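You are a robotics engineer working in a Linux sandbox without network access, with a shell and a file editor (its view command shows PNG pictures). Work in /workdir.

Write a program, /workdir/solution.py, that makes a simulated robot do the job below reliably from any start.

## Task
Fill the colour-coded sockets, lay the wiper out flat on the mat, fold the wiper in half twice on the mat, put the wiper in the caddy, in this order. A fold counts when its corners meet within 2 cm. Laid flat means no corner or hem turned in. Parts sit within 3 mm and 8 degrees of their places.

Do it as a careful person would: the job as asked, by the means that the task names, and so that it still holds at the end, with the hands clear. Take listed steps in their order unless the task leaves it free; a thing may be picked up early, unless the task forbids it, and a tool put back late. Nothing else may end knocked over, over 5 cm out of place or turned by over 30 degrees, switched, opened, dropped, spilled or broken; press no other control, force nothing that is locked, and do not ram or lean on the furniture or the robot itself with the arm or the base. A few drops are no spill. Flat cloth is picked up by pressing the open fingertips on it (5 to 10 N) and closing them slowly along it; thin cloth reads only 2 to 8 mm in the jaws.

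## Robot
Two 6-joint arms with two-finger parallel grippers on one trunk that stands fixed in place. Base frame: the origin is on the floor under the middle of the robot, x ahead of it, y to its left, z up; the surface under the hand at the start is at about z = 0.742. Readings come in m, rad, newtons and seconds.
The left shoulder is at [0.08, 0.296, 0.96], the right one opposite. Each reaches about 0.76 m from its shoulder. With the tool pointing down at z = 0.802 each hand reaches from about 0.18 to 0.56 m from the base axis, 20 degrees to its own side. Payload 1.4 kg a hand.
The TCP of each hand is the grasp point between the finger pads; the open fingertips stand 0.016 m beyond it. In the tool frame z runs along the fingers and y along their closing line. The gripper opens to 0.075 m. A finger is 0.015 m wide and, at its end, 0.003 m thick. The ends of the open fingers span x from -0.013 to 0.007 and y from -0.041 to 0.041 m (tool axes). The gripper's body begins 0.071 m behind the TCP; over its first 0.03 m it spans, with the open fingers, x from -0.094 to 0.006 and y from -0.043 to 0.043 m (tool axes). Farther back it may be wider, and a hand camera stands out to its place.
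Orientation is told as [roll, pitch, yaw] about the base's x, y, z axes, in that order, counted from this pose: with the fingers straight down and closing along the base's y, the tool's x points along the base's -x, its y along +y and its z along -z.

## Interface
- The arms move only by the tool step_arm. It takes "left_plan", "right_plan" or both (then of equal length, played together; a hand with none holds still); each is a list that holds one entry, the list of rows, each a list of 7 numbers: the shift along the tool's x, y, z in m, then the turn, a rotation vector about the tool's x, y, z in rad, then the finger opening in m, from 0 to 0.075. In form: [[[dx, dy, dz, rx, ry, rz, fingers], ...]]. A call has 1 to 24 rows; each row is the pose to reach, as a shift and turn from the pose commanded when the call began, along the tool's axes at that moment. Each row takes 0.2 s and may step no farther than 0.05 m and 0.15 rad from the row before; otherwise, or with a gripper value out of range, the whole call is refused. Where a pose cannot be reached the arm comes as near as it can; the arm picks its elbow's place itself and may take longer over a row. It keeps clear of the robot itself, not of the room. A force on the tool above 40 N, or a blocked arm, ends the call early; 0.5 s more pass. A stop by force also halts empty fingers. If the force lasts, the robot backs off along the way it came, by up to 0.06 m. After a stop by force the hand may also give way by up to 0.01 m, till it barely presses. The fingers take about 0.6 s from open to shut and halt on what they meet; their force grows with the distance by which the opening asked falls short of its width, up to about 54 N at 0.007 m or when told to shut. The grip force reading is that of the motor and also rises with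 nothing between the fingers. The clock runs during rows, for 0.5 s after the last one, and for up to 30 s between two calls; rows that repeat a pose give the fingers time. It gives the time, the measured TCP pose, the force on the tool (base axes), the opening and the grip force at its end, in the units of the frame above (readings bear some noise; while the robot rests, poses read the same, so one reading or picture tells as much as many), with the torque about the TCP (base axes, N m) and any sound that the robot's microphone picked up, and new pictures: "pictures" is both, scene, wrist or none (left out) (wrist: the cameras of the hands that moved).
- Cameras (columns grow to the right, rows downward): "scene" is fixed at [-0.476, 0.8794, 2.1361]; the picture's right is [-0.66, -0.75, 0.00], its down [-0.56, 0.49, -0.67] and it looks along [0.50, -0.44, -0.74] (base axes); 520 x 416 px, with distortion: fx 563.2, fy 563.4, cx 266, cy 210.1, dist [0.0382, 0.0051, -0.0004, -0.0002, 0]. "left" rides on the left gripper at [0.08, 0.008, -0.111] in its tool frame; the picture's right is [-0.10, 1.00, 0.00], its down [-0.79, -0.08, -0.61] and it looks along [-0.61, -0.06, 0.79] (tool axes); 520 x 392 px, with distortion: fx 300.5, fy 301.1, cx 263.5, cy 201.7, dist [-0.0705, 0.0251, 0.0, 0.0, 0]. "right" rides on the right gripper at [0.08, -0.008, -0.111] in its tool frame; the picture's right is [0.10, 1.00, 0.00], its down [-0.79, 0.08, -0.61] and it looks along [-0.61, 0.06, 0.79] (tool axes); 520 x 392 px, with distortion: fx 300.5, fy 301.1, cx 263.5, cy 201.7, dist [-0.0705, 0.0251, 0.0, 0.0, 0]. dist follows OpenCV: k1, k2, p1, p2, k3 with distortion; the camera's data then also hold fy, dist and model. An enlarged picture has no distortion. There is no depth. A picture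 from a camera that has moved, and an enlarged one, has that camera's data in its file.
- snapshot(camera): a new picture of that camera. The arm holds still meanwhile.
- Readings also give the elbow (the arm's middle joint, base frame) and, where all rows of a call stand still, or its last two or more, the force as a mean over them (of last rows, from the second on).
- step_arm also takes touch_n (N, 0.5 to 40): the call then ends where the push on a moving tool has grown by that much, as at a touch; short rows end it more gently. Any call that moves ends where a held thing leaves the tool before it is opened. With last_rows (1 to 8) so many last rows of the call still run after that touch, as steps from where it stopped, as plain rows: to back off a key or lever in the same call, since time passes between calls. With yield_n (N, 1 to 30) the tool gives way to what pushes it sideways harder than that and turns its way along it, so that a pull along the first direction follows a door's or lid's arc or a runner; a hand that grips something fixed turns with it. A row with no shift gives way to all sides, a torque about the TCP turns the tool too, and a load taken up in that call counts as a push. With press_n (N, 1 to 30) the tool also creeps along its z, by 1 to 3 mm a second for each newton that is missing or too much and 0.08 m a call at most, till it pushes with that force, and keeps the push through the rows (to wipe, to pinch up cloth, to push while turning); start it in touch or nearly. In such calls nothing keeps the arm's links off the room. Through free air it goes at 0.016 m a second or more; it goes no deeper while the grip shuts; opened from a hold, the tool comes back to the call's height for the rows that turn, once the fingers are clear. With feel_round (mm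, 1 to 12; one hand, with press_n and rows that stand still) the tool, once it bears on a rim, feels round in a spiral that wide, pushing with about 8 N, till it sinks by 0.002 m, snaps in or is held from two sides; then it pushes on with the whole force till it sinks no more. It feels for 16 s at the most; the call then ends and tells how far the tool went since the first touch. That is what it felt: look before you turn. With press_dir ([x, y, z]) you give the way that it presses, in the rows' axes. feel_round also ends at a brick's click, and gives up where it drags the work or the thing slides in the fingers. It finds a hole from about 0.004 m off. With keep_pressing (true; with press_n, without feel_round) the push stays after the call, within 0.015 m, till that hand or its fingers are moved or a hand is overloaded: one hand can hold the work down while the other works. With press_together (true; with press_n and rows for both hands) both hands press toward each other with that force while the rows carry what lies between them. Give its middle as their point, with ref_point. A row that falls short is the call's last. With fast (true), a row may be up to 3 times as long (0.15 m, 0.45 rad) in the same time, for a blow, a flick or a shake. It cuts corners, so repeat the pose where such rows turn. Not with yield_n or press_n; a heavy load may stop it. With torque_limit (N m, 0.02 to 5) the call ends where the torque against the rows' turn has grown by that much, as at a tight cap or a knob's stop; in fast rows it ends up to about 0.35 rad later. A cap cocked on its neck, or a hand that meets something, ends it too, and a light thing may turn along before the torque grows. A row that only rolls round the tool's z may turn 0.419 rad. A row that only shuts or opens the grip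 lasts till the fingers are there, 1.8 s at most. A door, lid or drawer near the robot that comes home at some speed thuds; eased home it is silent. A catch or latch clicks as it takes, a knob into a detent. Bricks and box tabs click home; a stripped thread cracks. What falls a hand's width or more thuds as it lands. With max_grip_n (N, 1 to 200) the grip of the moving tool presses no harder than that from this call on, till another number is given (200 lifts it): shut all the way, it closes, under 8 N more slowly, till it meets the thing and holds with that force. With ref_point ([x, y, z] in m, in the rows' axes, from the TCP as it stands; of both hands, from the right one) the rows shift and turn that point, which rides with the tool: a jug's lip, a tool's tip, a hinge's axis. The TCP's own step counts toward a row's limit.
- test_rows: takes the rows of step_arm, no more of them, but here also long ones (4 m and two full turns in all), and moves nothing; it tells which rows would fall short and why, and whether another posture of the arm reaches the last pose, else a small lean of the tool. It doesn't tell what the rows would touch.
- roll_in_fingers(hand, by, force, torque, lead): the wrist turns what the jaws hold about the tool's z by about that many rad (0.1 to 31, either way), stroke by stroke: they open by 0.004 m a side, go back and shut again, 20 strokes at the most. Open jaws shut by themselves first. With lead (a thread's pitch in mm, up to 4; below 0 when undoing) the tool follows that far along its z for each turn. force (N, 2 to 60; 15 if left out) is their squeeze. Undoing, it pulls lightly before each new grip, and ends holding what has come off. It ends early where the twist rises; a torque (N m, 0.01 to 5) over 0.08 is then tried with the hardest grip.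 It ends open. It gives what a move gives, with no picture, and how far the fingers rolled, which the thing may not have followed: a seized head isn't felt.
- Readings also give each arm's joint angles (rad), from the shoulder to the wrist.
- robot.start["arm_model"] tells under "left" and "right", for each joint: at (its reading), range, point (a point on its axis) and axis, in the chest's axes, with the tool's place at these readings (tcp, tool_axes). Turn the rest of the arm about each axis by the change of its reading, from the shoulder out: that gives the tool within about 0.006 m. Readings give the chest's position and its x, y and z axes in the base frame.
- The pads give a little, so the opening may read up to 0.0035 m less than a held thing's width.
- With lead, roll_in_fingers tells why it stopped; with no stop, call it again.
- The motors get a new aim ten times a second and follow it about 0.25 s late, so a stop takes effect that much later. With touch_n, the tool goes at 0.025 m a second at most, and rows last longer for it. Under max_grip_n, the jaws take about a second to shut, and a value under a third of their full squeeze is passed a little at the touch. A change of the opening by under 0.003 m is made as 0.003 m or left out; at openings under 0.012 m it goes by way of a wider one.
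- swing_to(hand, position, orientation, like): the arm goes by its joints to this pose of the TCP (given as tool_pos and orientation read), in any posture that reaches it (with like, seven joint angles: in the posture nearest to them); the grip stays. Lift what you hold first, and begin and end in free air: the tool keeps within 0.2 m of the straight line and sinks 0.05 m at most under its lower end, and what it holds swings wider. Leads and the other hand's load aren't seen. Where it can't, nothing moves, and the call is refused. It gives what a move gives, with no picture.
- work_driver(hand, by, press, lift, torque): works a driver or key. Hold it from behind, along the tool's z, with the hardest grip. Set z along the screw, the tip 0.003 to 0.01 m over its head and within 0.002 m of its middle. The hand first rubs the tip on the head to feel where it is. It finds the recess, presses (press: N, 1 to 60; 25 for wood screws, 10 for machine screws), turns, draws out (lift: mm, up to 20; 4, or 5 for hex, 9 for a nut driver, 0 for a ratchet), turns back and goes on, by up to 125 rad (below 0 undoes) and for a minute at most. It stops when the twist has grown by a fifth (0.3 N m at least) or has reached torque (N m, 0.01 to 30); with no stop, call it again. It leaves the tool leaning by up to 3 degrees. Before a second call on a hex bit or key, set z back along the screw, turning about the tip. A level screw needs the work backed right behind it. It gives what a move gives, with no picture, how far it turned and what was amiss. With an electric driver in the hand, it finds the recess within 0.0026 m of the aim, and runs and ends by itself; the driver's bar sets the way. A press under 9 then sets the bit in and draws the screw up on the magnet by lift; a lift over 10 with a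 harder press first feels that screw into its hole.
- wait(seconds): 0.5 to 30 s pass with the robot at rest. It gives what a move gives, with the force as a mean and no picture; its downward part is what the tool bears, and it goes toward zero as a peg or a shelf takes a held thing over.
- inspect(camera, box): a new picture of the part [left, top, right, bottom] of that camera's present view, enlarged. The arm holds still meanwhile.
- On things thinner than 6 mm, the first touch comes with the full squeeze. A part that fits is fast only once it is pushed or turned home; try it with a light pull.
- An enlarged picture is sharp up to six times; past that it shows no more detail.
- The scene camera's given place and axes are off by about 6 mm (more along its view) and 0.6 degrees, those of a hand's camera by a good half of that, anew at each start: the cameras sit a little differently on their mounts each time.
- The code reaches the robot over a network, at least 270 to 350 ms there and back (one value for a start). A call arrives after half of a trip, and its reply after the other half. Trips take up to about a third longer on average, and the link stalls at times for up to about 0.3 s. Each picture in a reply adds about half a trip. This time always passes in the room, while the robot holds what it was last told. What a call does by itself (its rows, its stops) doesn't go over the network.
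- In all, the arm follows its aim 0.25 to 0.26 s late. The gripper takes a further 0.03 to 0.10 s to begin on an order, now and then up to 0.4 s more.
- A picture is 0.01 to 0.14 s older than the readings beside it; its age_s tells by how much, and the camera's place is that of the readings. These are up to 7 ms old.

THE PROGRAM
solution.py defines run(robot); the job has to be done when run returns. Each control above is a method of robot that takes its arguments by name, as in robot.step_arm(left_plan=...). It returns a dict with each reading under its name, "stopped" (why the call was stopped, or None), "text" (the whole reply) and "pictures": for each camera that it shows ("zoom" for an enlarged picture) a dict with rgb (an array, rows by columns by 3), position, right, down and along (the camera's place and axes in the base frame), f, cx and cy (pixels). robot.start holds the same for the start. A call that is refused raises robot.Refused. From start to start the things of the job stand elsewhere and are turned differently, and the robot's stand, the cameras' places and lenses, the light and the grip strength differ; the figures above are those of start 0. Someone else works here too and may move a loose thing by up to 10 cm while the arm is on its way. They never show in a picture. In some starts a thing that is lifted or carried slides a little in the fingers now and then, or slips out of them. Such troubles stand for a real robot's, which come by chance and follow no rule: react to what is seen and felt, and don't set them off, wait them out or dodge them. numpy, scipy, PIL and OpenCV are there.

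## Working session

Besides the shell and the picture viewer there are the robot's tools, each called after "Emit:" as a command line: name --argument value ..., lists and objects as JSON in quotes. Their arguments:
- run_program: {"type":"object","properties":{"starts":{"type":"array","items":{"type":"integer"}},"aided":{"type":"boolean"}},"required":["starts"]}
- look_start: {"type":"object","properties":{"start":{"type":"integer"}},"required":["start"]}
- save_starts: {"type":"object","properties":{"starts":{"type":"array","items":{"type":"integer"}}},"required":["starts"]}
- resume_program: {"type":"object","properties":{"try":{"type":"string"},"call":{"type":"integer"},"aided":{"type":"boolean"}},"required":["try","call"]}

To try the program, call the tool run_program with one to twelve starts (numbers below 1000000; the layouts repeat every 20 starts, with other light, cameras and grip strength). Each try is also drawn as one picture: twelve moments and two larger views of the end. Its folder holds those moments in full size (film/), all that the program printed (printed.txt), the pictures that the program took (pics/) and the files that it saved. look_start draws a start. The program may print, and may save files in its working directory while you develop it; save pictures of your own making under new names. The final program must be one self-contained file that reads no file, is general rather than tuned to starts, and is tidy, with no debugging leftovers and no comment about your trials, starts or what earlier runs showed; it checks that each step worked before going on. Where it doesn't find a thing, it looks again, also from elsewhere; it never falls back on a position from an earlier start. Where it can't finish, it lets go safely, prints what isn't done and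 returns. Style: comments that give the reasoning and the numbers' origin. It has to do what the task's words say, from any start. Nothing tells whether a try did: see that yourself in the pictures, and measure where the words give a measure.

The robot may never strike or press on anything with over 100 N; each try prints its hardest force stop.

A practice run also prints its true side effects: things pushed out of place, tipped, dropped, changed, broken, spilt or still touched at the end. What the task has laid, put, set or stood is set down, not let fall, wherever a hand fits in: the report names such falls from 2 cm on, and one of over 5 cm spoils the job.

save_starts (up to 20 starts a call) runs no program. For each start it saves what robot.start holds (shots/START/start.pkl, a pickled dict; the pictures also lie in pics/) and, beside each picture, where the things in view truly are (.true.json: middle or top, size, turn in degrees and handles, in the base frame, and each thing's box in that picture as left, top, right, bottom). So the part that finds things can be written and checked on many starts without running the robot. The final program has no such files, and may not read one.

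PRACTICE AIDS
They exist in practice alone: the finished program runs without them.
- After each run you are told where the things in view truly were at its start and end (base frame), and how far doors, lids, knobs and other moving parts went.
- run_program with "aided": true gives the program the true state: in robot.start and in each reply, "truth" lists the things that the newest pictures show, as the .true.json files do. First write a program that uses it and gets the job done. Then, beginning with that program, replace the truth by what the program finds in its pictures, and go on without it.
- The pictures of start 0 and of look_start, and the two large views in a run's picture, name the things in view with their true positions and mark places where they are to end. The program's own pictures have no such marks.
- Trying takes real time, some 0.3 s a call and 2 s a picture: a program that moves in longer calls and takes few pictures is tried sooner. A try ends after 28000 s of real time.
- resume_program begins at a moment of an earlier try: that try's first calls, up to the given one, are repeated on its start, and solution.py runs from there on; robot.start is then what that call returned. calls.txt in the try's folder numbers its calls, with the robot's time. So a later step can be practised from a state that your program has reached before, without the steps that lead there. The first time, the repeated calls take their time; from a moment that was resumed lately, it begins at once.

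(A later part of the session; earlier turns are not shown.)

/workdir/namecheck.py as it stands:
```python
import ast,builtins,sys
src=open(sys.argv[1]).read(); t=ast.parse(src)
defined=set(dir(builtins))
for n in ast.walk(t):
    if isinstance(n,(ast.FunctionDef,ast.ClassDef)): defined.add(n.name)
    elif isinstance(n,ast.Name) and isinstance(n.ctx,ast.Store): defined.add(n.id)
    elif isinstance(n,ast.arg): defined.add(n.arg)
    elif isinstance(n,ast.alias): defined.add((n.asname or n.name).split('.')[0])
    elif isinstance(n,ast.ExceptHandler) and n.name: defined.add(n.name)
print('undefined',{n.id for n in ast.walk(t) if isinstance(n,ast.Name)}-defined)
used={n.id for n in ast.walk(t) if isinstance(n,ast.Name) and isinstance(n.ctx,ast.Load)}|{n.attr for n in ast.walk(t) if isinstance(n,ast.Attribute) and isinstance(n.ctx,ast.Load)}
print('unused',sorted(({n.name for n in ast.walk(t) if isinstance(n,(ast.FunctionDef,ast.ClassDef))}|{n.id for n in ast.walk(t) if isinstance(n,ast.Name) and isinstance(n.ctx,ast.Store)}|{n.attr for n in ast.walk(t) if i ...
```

Emit:
run_program --starts '[52,55,57,58,59,72,73,76,74,61,63,70]' --aided true

```text
start 52: the program ran to its end; ended at 897 s after 519 calls; force stops 0; side effects: none; picture: runs/190_start52/film.png
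truly, at the start (base frame, m): oil dropper middle [0.37, 0.428, 0.782], turned -7.0 degrees; tip brush middle [0.31, 0.383, 0.776], turned -170.0 degrees; green gauge middle [0.318, 0.448, 0.773], turned -103.0 degrees; red gauge middle [0.246, 0.38, 0.773], turned 104.0 degrees; wax stick middle [0.295, 0.314, 0.771], turned -47.0 degrees; wiper middle [0.513, -0.455, 0.741], its own corners [[0.334, -0.343, 0.742], [0.362, -0.609, 0.742], [0.698, -0.572, 0.741], [0.663, -0.296, 0.741]], 99% lying open; mat top [0.47, -0.07, 0.742], turned -90.0 degrees; caddy top [0.538, 0.275, 0.744], turned -90.0 degrees; caddy middle [0.51, 0.275, 0.752], turned -90.0 degrees
truly, at the end (base frame, m): oil dropper middle [0.378, 0.354, 0.786], turned 22.0 degrees; tip brush middle [0.378, 0.316, 0.78], turned -177.0 degrees; green gauge middle [0.379, 0.274, 0.776], turned -125.0 degrees; wiper middle [0.503, 0.272, 0.748], its own corners [[0.576, 0.205, 0.76], [0.574, 0.2, 0.745], [0.576, 0.196, 0.747], [0.578, 0.201, 0.757]], 26% lying open; mat top [0.47, -0.07, 0.742], turned -90.0 degrees; caddy top [0.538, 0.275, 0.744], turned -90.0 degrees; caddy middle [0.51, 0.275, 0.752], turned -90.0 degrees
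truly, parts that move: spares box lid flap turns from 90 (shut) to 0 (open) degrees: 0 at the start, 0 to 0 on the way, 0 at the end
trying again: the green gauge slipped from the fingers
trying again: the green gauge is out of reach
trying again: a move with the wiper was cut short: stopped in row 5 (right hand): the arm was blocked; the commanded pose is now the measured one
F8 F3 [25.6,2.2] F23 [30.4,3.5] F14 F6 F6 F7 [1.9,1.9] S8 S7 S7 [4.8,3.8] P31(1,3,2|-11,3,20|-23,-3,20) P30 h12 P19(0,4,2|-5,3,13|-12,-2,15) h6 P21 P20 scoop2.9 cad0 P26(-0,2,2|-17,4,13|-21,1,15) h19 P16(4,2,2|-1,4,12|-5,1,15) h5

start 55: the program ran to its end; ended at 660 s after 405 calls; force stops 0; side effects: none; picture: runs/190_start55/film.png
truly, at the start (base frame, m): oil dropper middle [0.399, 0.428, 0.782], turned 24.0 degrees; tip brush middle [0.332, 0.428, 0.776], turned -46.0 degrees; green gauge middle [0.31, 0.304, 0.773], turned -88.0 degrees; red gauge middle [0.305, 0.19, 0.773], turned -80.0 degrees; wax stick middle [0.262, 0.303, 0.771], turned 6.0 degrees; wiper middle [0.42, -0.393, 0.742], its own corners [[0.221, -0.321, 0.742], [0.305, -0.575, 0.742], [0.626, -0.468, 0.741], [0.533, -0.206, 0.743]], 99% lying open; mat top [0.47, -0.07, 0.742], turned -90.0 degrees; caddy top [0.538, 0.275, 0.744], turned -90.0 degrees; caddy middle [0.51, 0.275, 0.752], turned -90.0 degrees
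truly, at the end (base frame, m): oil dropper middle [0.378, 0.355, 0.786], turned 53.0 degrees; tip brush middle [0.378, 0.315, 0.78], turned -22.0 degrees; green gauge middle [0.378, 0.275, 0.776], turned -76.0 degrees; red gauge middle [0.378, 0.234, 0.776], turned -52.0 degrees; wax stick middle [0.378, 0.194, 0.774], turned 12.0 degrees; wiper middle [0.512, 0.262, 0.748], its own corners [[0.584, 0.192, 0.759], [0.582, 0.188, 0.745], [0.582, 0.183, 0.747], [0.586, 0.189, 0.757]], 26% lying open; mat top [0.47, -0.07, 0.742], turned -90.0 degrees; caddy top [0.538, 0.275, 0.744], turned -90.0 degrees; caddy middle [0.51, 0.275, 0.752], turned -90.0 degrees
truly, parts that move: spares box lid flap turns from 90 (shut) to 0 (open) degrees: 0 at the start, 0 to 0 on the way, 0 at the end
F8 F2 F3 [1.9,1.9] S9 S9 S8 [3.8,3.7] P28(2,1,2|-9,-0,18|-18,-9,19) P26 h10 P17(2,1,2|-2,-1,13|-8,-5,14) h8 P16 P17 scoop4.5 cad0 P27(2,1,2|-19,3,12|-23,1,14) h22 P15(5,1,2|-2,4,12|-4,1,14) h3

start 57: the program ran to its end; ended at 692 s after 442 calls; force stops 0; side effects: none; picture: runs/190_start57/film.png
truly, at the start (base frame, m): oil dropper middle [0.29, 0.194, 0.782], turned 59.0 degrees; tip brush middle [0.414, 0.497, 0.776], turned -77.0 degrees; green gauge middle [0.292, 0.372, 0.773], turned -7.0 degrees; red gauge middle [0.49, 0.452, 0.773], turned -22.0 degrees; wax stick middle [0.254, 0.414, 0.771], turned 46.0 degrees; wiper middle [0.43, -0.436, 0.741], its own corners [[0.224, -0.386, 0.742], [0.335, -0.629, 0.742], [0.642, -0.489, 0.741], [0.522, -0.238, 0.743]], 99% lying open; mat top [0.47, -0.07, 0.742], turned -90.0 degrees; caddy top [0.538, 0.275, 0.744], turned -90.0 degrees; caddy middle [0.51, 0.275, 0.752], turned -90.0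 degrees
truly, at the end (base frame, m): oil dropper middle [0.378, 0.355, 0.786], turned 88.0 degrees; tip brush middle [0.378, 0.314, 0.78], turned -66.0 degrees; green gauge middle [0.378, 0.275, 0.776], turned -21.0 degrees; red gauge middle [0.378, 0.234, 0.776], turned 18.0 degrees; wax stick middle [0.378, 0.194, 0.774], turned 39.0 degrees; wiper middle [0.505, 0.277, 0.748], its own corners [[0.581, 0.206, 0.755], [0.574, 0.205, 0.745], [0.577, 0.204, 0.747], [0.579, 0.203, 0.756]], 25% lying open; mat top [0.47, -0.07, 0.742], turned -90.0 degrees; caddy top [0.538, 0.275, 0.744], turned -90.0 degrees; caddy middle [0.51, 0.275, 0.752], turned -90.0 degrees
truly, parts that move: spares box lid flap turns from 90 (shut) to 0 (open) degrees: 0 at the start, 0 to 0 on the way, 0 at the end
F8 F2 F2 F3 [2.0,2.0] S8 S8 [3.5,5.5] P22(1,3,2|-11,1,17|-14,-2,17) P21 h8 P10(1,3,2|0,2,10|-5,0,9) h7 P11 P11 scoop3.8 cad0 P20(-0,3,2|-4,5,13|-16,9,8) h16 P12(1,3,2|1,5,11|-2,7,10) h4

start 58: the program ran to its end; ended at 695 s after 434 calls; force stops 0; side effects: none; picture: runs/190_start58/film.png
truly, at the start (base frame, m): oil dropper middle [0.517, 0.487, 0.782], turned 81.0 degrees; tip brush middle [0.409, 0.236, 0.776], turned 48.0 degrees; green gauge middle [0.445, 0.529, 0.773], turned 105.0 degrees; red gauge middle [0.455, 0.569, 0.773], turned 98.0 degrees; wax stick middle [0.373, 0.411, 0.771], turned -160.0 degrees; wiper middle [0.511, -0.372, 0.741], its own corners [[0.396, -0.195, 0.744], [0.309, -0.448, 0.739], [0.629, -0.556, 0.741], [0.714, -0.291, 0.741]], 99% lying open; mat top [0.57, -0.02, 0.742], turned -90.0 degrees; caddy top [0.638, 0.325, 0.744], turned -90.0 degrees
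truly, at the end (base frame, m): oil dropper middle [0.478, 0.404, 0.786], turned -170.0 degrees; tip brush middle [0.479, 0.365, 0.78], turned 68.0 degrees; green gauge middle [0.477, 0.325, 0.776], turned 90.0 degrees; red gauge middle [0.478, 0.284, 0.776], turned 58.0 degrees; wax stick middle [0.478, 0.245, 0.774], turned -166.0 degrees; wiper middle [0.609, 0.336, 0.748], its own corners [[0.688, 0.275, 0.755], [0.686, 0.269, 0.745], [0.69, 0.269, 0.747], [0.689, 0.27, 0.757]], 25% lying open; mat top [0.57, -0.02, 0.742], turned -90.0 degrees; caddy top [0.638, 0.325, 0.744], turned -90.0 degrees; caddy middle [0.61, 0.325, 0.752], turned -90.0 degrees
truly, parts that move: spares box lid flap turns from 90 (shut) to 0 (open) degrees: 0 at the start, 0 to 0 on the way, 0 at the end; spares box right lid wing turns from 90 (shut) to 0 (open) degrees: 0 at the start, 0 to 0 on the way, 0 at the end
F8 F2 F4 F4 [1.9,1.9] S8 S7 S8 S7 [3.5,6.0] P20(1,3,1|-11,-1,17|-13,-1,15) P20 h-5 P11(-1,3,1|0,1,11|-5,-1,9) h7 P11 P11 scoop7.4 cad0 P12(-0,4,2|-1,3,12|-6,2,10) h7

start 59: the program ran to its end; ended at 696 s after 415 calls; force stops 0; side effects: none; picture: runs/190_start59/film.png
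truly, at the start (base frame, m): oil dropper middle [0.256, 0.283, 0.782], turned -114.0 degrees; tip brush middle [0.244, 0.187, 0.776], turned -59.0 degrees; green gauge middle [0.306, 0.443, 0.773], turned 87.0 degrees; red gauge middle [0.252, 0.375, 0.773], turned 92.0 degrees; wax stick middle [0.229, 0.452, 0.771], turned 92.0 degrees; wiper middle [0.401, -0.454, 0.741], its own corners [[0.279, -0.281, 0.742], [0.202, -0.537, 0.742], [0.527, -0.633, 0.741], [0.601, -0.365, 0.741]], 99% lying open; mat top [0.42, -0.07, 0.742], turned -90.0 degrees; caddy top [0.488, 0.275, 0.744], turned -90.0 degrees; caddy middle [0.46, 0.275, 0.752], turned -90.0 degrees
truly, at the end (base frame, m): oil dropper middle [0.328, 0.354, 0.786], turned -76.0 degrees; tip brush middle [0.327, 0.315, 0.78], turned -29.0 degrees; green gauge middle [0.327, 0.274, 0.776], turned 64.0 degrees; red gauge middle [0.328, 0.234, 0.776], turned 123.0 degrees; wax stick middle [0.328, 0.194, 0.774], turned 89.0 degrees; wiper middle [0.469, 0.255, 0.748], its own corners [[0.539, 0.18, 0.76], [0.541, 0.189, 0.745], [0.537, 0.172, 0.745], [0.542, 0.182, 0.754]], 26% lying open; mat top [0.42, -0.07, 0.742], turned -90.0 degrees; caddy top [0.488, 0.275, 0.744], turned -90.0 degrees; caddy middle [0.46, 0.275, 0.752], turned -90.0 degrees
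truly, parts that move: spares box lid flap turns from 90 (shut) to 0 (open) degrees: 0 at the start, 0 to 0 on the way, 0 at the end
F8 F4 [33.1,1.9] F5 F5 F6 [1.9,1.9] S5 S5 S5 [8.4,3.6] P28(2,3,2|-10,1,18|-19,-2,20) P27 h10 P17(2,4,2|-4,3,13|-10,2,14) h7 P17 scoop3.2 cad0 P29(-0,1,2|-21,1,14|-26,1,13) h24 P25(17,-0,0|-0,2,13|-3,1,14) h14 P18(17,-1,0|7,2,9|9,-1,15) h5

start 72: the program ran to its end; ended at 651 s after 413 calls; force stops 0; side effects: none; picture: runs/190_start72/film.png
truly, at the start (base frame, m): oil dropper middle [0.37, 0.428, 0.782], turned -7.0 degrees; tip brush middle [0.31, 0.383, 0.776], turned -170.0 degrees; green gauge middle [0.318, 0.448, 0.773], turned -103.0 degrees; red gauge middle [0.246, 0.38, 0.773], turned 104.0 degrees; wax stick middle [0.295, 0.314, 0.771], turned -47.0 degrees; wiper middle [0.513, -0.455, 0.741], its own corners [[0.334, -0.343, 0.742], [0.362, -0.609, 0.742], [0.698, -0.572, 0.741], [0.663, -0.296, 0.741]], 99% lying open; mat top [0.47, -0.07, 0.742], turned -90.0 degrees; caddy top [0.538, 0.275, 0.744], turned -90.0 degrees; caddy middle [0.51, 0.275, 0.752], turned -90.0 degrees
truly, at the end (base frame, m): oil dropper middle [0.378, 0.354, 0.786], turned 22.0 degrees; tip brush middle [0.377, 0.315, 0.78], turned -150.0 degrees; green gauge middle [0.378, 0.275, 0.776], turned -78.0 degrees; red gauge middle [0.378, 0.234, 0.776], turned 145.0 degrees; wax stick middle [0.377, 0.195, 0.774], turned -41.0 degrees; wiper middle [0.5, 0.267, 0.748], its own corners [[0.577, 0.199, 0.759], [0.571, 0.2, 0.745], [0.573, 0.199, 0.747], [0.576, 0.193, 0.759]], 27% lying open; mat top [0.47, -0.07, 0.742], turned -90.0 degrees; caddy top [0.538, 0.275, 0.744], turned -90.0 degrees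; caddy middle [0.51, 0.275, 0.752], turned -90.0 degrees
truly, parts that move: spares box lid flap turns from 90 (shut) to 0 (open) degrees: 0 at the start, 0 to 0 on the way, 0 at the end
F8 F3 [32.8,2.7] F7 F7 F8 [2.0,2.0] S8 S8 S7 [4.0,3.8] P30(-0,4,2|-13,4,17|-23,-2,20) P31 h11 P20(-1,4,2|-9,4,15|-12,0,16) h4 P21 P21 scoop8.8 cad0 P26(1,2,2|-6,3,15|-20,5,16) h17 P16(1,2,2|3,4,15|-5,7,14) h11 P16(1,2,2|7,6,14|1,6,14) h10

start 73: the program ran to its end; ended at 667 s after 430 calls; force stops 0; side effects: none; picture: runs/190_start73/film.png
truly, at the start (base frame, m): oil dropper middle [0.348, 0.388, 0.782], turned -39.0 degrees; tip brush middle [0.267, 0.164, 0.776], turned 2.0 degrees; green gauge middle [0.259, 0.267, 0.773], turned -45.0 degrees; red gauge middle [0.194, 0.119, 0.773], turned 40.0 degrees; wax stick middle [0.236, 0.429, 0.771], turned -58.0 degrees; wiper middle [0.437, -0.477, 0.742], its own corners [[0.231, -0.427, 0.742], [0.342, -0.67, 0.742], [0.649, -0.529, 0.741], [0.529, -0.279, 0.743]], 99% lying open; mat top [0.42, -0.12, 0.742], turned -90.0 degrees; caddy top [0.488, 0.225, 0.744], turned -90.0 degrees; caddy middle [0.46, 0.225, 0.752], turned -90.0 degrees
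truly, at the end (base frame, m): oil dropper middle [0.328, 0.304, 0.786], turned -10.0 degrees; tip brush middle [0.328, 0.264, 0.78], turned -34.0 degrees; green gauge middle [0.328, 0.224, 0.776], turned -26.0 degrees; red gauge middle [0.328, 0.184, 0.776], turned 92.0 degrees; wax stick middle [0.328, 0.144, 0.774], turned -61.0 degrees; wiper middle [0.475, 0.228, 0.748], its own corners [[0.55, 0.164, 0.758], [0.555, 0.161, 0.745], [0.557, 0.16, 0.747], [0.553, 0.162, 0.757]], 25% lying open; mat top [0.42, -0.12, 0.742], turned -90.0 degrees; caddy top [0.488, 0.225, 0.744], turned -90.0 degrees; caddy middle [0.46, 0.225, 0.752], turned -90.0 degrees
truly, parts that move: spares box lid flap turns from 90 (shut) to 0 (open) degrees: 0 at the start, 0 to 0 on the way, 0 at the end
trying again: a move was cut short: a row fell short
trying again: the red gauge is no longer where it was
F8 F2 F2 F3 [2.0,2.0] S8 S7 S8 [3.9,3.6] P26(1,2,2|-7,-3,17|-14,-10,20) P24 h6 P14(2,2,2|2,-2,12|0,-7,12) h7 P14 P14 scoop3.9 cad0 P14(1,2,2|-1,-2,12|-3,-5,13) h4

start 76: the program ran to its end; ended at 658 s after 398 calls; force stops 0; side effects: none; picture: runs/190_start76/film.png
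truly, at the start (base frame, m): oil dropper middle [0.354, 0.349, 0.782], turned -24.0 degrees; tip brush middle [0.338, 0.21, 0.776], turned -52.0 degrees; green gauge middle [0.348, 0.287, 0.773], turned 39.0 degrees; red gauge middle [0.325, 0.49, 0.773], turned -51.0 degrees; wax stick middle [0.395, 0.424, 0.771], turned 179.0 degrees; wiper middle [0.516, -0.388, 0.742], its own corners [[0.324, -0.298, 0.742], [0.384, -0.558, 0.742], [0.714, -0.482, 0.741], [0.646, -0.212, 0.743]], 99% lying open; mat top [0.52, -0.07, 0.742], turned -90.0 degrees; caddy top [0.588, 0.275, 0.744], turned -90.0 degrees; caddy middle [0.56, 0.275, 0.752], turned -90.0 degrees
truly, at the end (base frame, m): oil dropper middle [0.429, 0.355, 0.786], turned -6.0 degrees; tip brush middle [0.428, 0.315, 0.78], turned -32.0 degrees; green gauge middle [0.427, 0.275, 0.776], turned 36.0 degrees; red gauge middle [0.428, 0.235, 0.776], turned -23.0 degrees; wax stick middle [0.428, 0.194, 0.774], turned 174.0 degrees; wiper middle [0.555, 0.278, 0.748], its own corners [[0.631, 0.212, 0.759], [0.629, 0.207, 0.745], [0.631, 0.204, 0.747], [0.631, 0.208, 0.758]], 26% lying open; mat top [0.52, -0.07, 0.742], turned -90.0 degrees; caddy top [0.588, 0.275, 0.744], turned -90.0 degrees; caddy middle [0.56, 0.275, 0.752], turned -90.0 degrees
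F8 F2 F2 F3 [2.0,2.0] S8 S8 S8 [3.9,3.5] P29(2,2,2|-10,1,17|-18,-9,20) P27 h8 P15(1,2,2|-3,2,13|-4,-4,14) h6 P15 P15 scoop8.6 cad0 P15(2,2,2|-2,2,13|-8,-1,13) h8 P15(3,2,2|-1,2,13|-5,2,14) h5

start 74: the program ran to its end; ended at 690 s after 433 calls; force stops 0; side effects: none; picture: runs/190_start74/film.png
truly, at the start (base frame, m): oil dropper middle [0.457, 0.541, 0.782], turned -83.0 degrees; tip brush middle [0.304, 0.335, 0.776], turned 121.0 degrees; green gauge middle [0.265, 0.554, 0.773], turned 172.0 degrees; red gauge middle [0.275, 0.235, 0.773], turned -110.0 degrees; wax stick middle [0.292, 0.285, 0.771], turned 85.0 degrees; wiper middle [0.488, -0.35, 0.742], its own corners [[0.297, -0.258, 0.742], [0.355, -0.518, 0.742], [0.685, -0.446, 0.741], [0.62, -0.176, 0.743]], 99% lying open; mat top [0.47, -0.02, 0.742], turned -90.0 degrees; caddy top [0.538, 0.325, 0.744], turned -90.0 degrees; caddy middle [0.51, 0.325, 0.752], turned -90.0 degrees
truly, at the end (base frame, m): oil dropper middle [0.377, 0.405, 0.786], turned -54.0 degrees; tip brush middle [0.379, 0.365, 0.78], turned 141.0 degrees; green gauge middle [0.378, 0.325, 0.776], turned 157.0 degrees; red gauge middle [0.377, 0.284, 0.776], turned -81.0 degrees; wax stick middle [0.378, 0.244, 0.774], turned -155.0 degrees; wiper middle [0.539, 0.308, 0.748], its own corners [[0.621, 0.247, 0.755], [0.613, 0.242, 0.745], [0.617, 0.239, 0.747], [0.62, 0.243, 0.756]], 26% lying open; mat top [0.47, -0.02, 0.742], turned -90.0 degrees; caddy top [0.538, 0.325, 0.744], turned -90.0 degrees; caddy middle [0.51, 0.325, 0.752], turned -90.0 degrees
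truly, parts that move: spares box lid flap turns from 90 (shut) to 0 (open) degrees: 0 at the start, 0 to 0 on the way, 0 at the end
trying again: the fingers didn't catch all the wiper's layers
F8 F2 F2 F3 [2.0,2.0] S7 S7 S7 [2.3,4.1] P23(-0,6,2|-14,5,17|-20,6,6) P22 h15 h16 h16 P21(0,5,2|-7,5,14|-18,9,4) h6 P22 P21 cad0 P29(0,5,2|-16,6,14|-26,11,5) scoop6.1 cad0 P41(-0,5,2|-27,6,14|-39,9,5) h36 P14(3,4,2|-1,7,11|-5,8,10) h5

start 61: the program ran to its end; ended at 801 s after 490 calls; force stops 0; side effects: none; picture: runs/190_start61/film.png
truly, at the start (base frame, m): oil dropper middle [0.465, 0.4, 0.782], turned 36.0 degrees; tip brush middle [0.326, 0.24, 0.776], turned -17.0 degrees; green gauge middle [0.323, 0.188, 0.773], turned 18.0 degrees; red gauge middle [0.338, 0.142, 0.773], turned 11.0 degrees; wax stick middle [0.365, 0.359, 0.771], turned 67.0 degrees; wiper middle [0.492, -0.408, 0.742], its own corners [[0.289, -0.349, 0.742], [0.388, -0.597, 0.742], [0.702, -0.471, 0.741], [0.594, -0.214, 0.743]], 99% lying open; mat top [0.52, -0.12, 0.742], turned -90.0 degrees; caddy top [0.588, 0.225, 0.744], turned -90.0 degrees; caddy middle [0.56, 0.225, 0.752], turned -90.0 degrees
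truly, at the end (base frame, m): oil dropper middle [0.428, 0.305, 0.786], turned 65.0 degrees; tip brush middle [0.428, 0.264, 0.78], turned -145.0 degrees; green gauge middle [0.428, 0.224, 0.776], turned 73.0 degrees; red gauge middle [0.428, 0.184, 0.776], turned 73.0 degrees; wax stick middle [0.428, 0.144, 0.774], turned 61.0 degrees; wiper middle [0.561, 0.224, 0.748], its own corners [[0.636, 0.156, 0.753], [0.637, 0.154, 0.745], [0.639, 0.155, 0.746], [0.637, 0.154, 0.751]], 26% lying open; mat top [0.52, -0.12, 0.742], turned -90.0 degrees; caddy top [0.588, 0.225, 0.744], turned -90.0 degrees; caddy middle [0.56, 0.225, 0.752], turned -90.0 degrees
truly, parts that move: spares box lid flap turns from 90 (shut) to 0 (open) degrees: 0 at the start, 0 to 0 on the way, 0 at the end
trying again: the tip brush won't go into its socket
F8 F2 F3 [2.5,2.5] S6 S6 [4.5,4.0] P20(1,2,2|-4,-2,17|-6,-10,17) P20 h4 P12(1,2,2|4,-1,7|4,-8,9) h6 P10 P9(0,2,2|4,-1,7|2,-4,8) scoop4.0 cad0 P8(-1,2,1|0,0,6|-2,-1,8) h1

start 63: the program ran to its end; ended at 648 s after 418 calls; force stops 0; side effects: none; picture: runs/190_start63/film.png
truly, at the start (base frame, m): oil dropper middle [0.399, 0.446, 0.782], turned 173.0 degrees; tip brush middle [0.348, 0.194, 0.776], turned 4.0 degrees; green gauge middle [0.309, 0.132, 0.773], turned 69.0 degrees; red gauge middle [0.306, 0.184, 0.773], turned 43.0 degrees; wax stick middle [0.375, 0.376, 0.771], turned 80.0 degrees; wiper middle [0.464, -0.507, 0.741], its own corners [[0.256, -0.465, 0.739], [0.374, -0.699, 0.745], [0.678, -0.553, 0.741], [0.549, -0.306, 0.743]], 99% lying open; mat top [0.52, -0.12, 0.742], turned -90.0 degrees; caddy top [0.588, 0.225, 0.744], turned -90.0 degrees; caddy middle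 [0.56, 0.225, 0.752], turned -90.0 degrees
truly, at the end (base frame, m): oil dropper middle [0.428, 0.304, 0.786], turned -158.0 degrees; tip brush middle [0.428, 0.265, 0.78], turned 34.0 degrees; green gauge middle [0.428, 0.224, 0.776], turned 45.0 degrees; red gauge middle [0.428, 0.184, 0.776], turned 83.0 degrees; wax stick middle [0.428, 0.144, 0.774], turned 88.0 degrees; wiper middle [0.556, 0.214, 0.748], its own corners [[0.631, 0.149, 0.76], [0.628, 0.142, 0.745], [0.631, 0.141, 0.747], [0.63, 0.146, 0.76]], 26% lying open; mat top [0.52, -0.12, 0.742], turned -90.0 degrees; caddy top [0.588, 0.225, 0.744], turned -90.0 degrees; caddy middle [0.56, 0.225, 0.752], turned -90.0 degrees
truly, parts that move: spares box lid flap turns from 90 (shut) to 0 (open) degrees: 0 at the start, 0 to 0 on the way, 0 at the end
F8 F2 F2 F4 [2.0,2.0] S8 S8 S8 [3.6,4.0] P35(2,3,2|-11,-1,19|-29,-3,18) P33 h7 P16(1,3,2|-2,0,15|-6,-0,15) h6 P17 P16 scoop3.6 cad0 P17(1,3,2|-4,2,15|-7,2,15) h5

start 70: the program ran to its end; ended at 680 s after 406 calls; force stops 0; side effects: none; picture: runs/190_start70/film.png
truly, at the start (base frame, m): oil dropper middle [0.346, 0.283, 0.782], turned 48.0 degrees; tip brush middle [0.376, 0.43, 0.776], turned 112.0 degrees; green gauge middle [0.365, 0.346, 0.773], turned -150.0 degrees; red gauge middle [0.318, 0.193, 0.773], turned -92.0 degrees; wax stick middle [0.323, 0.389, 0.771], turned -105.0 degrees; wiper middle [0.448, -0.496, 0.741], its own corners [[0.249, -0.444, 0.72], [0.351, -0.688, 0.742], [0.66, -0.551, 0.741], [0.542, -0.299, 0.743]], 99% lying open; mat top [0.52, -0.12, 0.742], turned -90.0 degrees; caddy top [0.588, 0.225, 0.744], turned -90.0 degrees; caddy middle [0.56, 0.225, 0.752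], turned -90.0 degrees
truly, at the end (base frame, m): oil dropper middle [0.428, 0.305, 0.786], turned 76.0 degrees; tip brush middle [0.428, 0.264, 0.78], turned 132.0 degrees; green gauge middle [0.427, 0.224, 0.776], turned -164.0 degrees; red gauge middle [0.428, 0.184, 0.776], turned -63.0 degrees; wax stick middle [0.428, 0.144, 0.774], turned -111.0 degrees; wiper middle [0.552, 0.204, 0.748], its own corners [[0.625, 0.136, 0.759], [0.625, 0.132, 0.745], [0.628, 0.132, 0.746], [0.625, 0.135, 0.758]], 25% lying open; mat top [0.52, -0.12, 0.742], turned -90.0 degrees; caddy top [0.588, 0.225, 0.744], turned -90.0 degrees; caddy middle [0.56, 0.225, 0.752], turned -90.0 degrees
F8 F2 F2 F3 [1.6,2.0] S8 S7 S8 [3.6,3.6] P27(2,3,2|-8,-0,17|-15,-7,20) P24 h7 P16(1,3,2|-1,0,14|-7,-4,14) h7 P16 P16 scoop8.0 cad0 P28(-1,3,1|-15,-2,14|-24,0,14) h21 P15(-0,3,1|-3,-0,13|-4,-1,14) h1
```

```bash
cd /workdir && cat src/*.py > solution.py && python namecheck.py solution.py; awk 'length>120' solution.py | wc -l; wc -l solution.py; cat src/90_run.py; cat corners.py
```

```text
undefined set()
unused ['_', '__init__']
0
2249 solution.py


# ---------------------------------------------------------------------------------------------
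# The job
# ---------------------------------------------------------------------------------------------

def run(robot):
    rig = Rig(robot)
    work = kitting = Kitting(rig)
    undone = "filling the sockets, and all that is to be done with the wiper"
    try:
        calibrate(rig)
        kitting.run()
        park(rig, rig.left)
        work, undone = Folding(rig, kitting), "getting the wiper, folded twice, into the caddy"
        work.run()
        print("done: the parts are in their sockets and the folded wiper is in the caddy")
    except Exception as reason:     # whatever has gone wrong, the hands must still let go and get clear
        print(f"not done: {undone} ({reason})")
        with suppress(Unfinished):
            work.recover()
    with suppress(Unfinished):
        park(rig, *rig.arms)
        # Over the empty mat the left hand leaves the caddy free to be seen and taken.
        rig.fly({rig.left: (np.array([0.3, 0.05, 0.96]), tool(0), OPEN)})
import sys,re,ast,numpy as np
C={100:[[0.556, 0.211, 0.754], [0.555, 0.213, 0.745], [0.558, 0.212, 0.746], [0.554, 0.208, 0.756]],
101:[[0.645, 0.172, 0.76], [0.644, 0.161, 0.745], [0.646, 0.161, 0.747], [0.643, 0.158, 0.758]],
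102:[[0.647, 0.279, 0.758], [0.647, 0.273, 0.745], [0.649, 0.273, 0.747], [0.649, 0.275, 0.756]],
103:[[0.635, 0.165, 0.754], [0.633, 0.16, 0.745], [0.637, 0.161, 0.746], [0.632, 0.161, 0.756]],
104:[[0.644, 0.167, 0.757], [0.646, 0.16, 0.745], [0.648, 0.16, 0.747], [0.642, 0.159, 0.757]],
105:[[0.636, 0.163, 0.759], [0.635, 0.152, 0.745], [0.637, 0.152, 0.746], [0.637, 0.155, 0.757]],
106:[[0.55, 0.174, 0.757], [0.55, 0.169, 0.745], [0.552, 0.169, 0.747], [0.55, 0.169, 0.755]],
107:[[0.581, 0.151, 0.758], [0.584, 0.148, 0.745], [0.586, 0.147, 0.747], [0.583, 0.148, 0.757]],
108:[[0.629, 0.164, 0.756], [0.632, 0.161, 0.745], [0.634, 0.16, 0.747], [0.628, 0.159, 0.756]],
109:[[0.569, 0.148, 0.754], [0.572, 0.149, 0.745], [0.575, 0.148, 0.747], [0.569, 0.144, 0.754]],
110:[[0.62, 0.143, 0.756], [0.625, 0.135, 0.745], [0.625, 0.125, 0.745], [0.622, 0.14, 0.755]],
111:[[0.598, 0.229, 0.76], [0.589, 0.22, 0.745], [0.593, 0.22, 0.747], [0.593, 0.221, 0.749]]}
for k,c in C.items():
    c=np.array(c)*1000; d=np.linalg.norm(c[:,None]-c,axis=-1); d2=np.linalg.norm((c[:,None]-c)[...,:2],axis=-1)
    print(k,'3D max %.1f  plan max %.1f'%(d.max(),d2.max()), 'pairs 1st fold %.1f %.1f'%(d[0,3],d[1,2]),'2nd %.1f %.1f'%(d[0,1],d[3,2]))
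```

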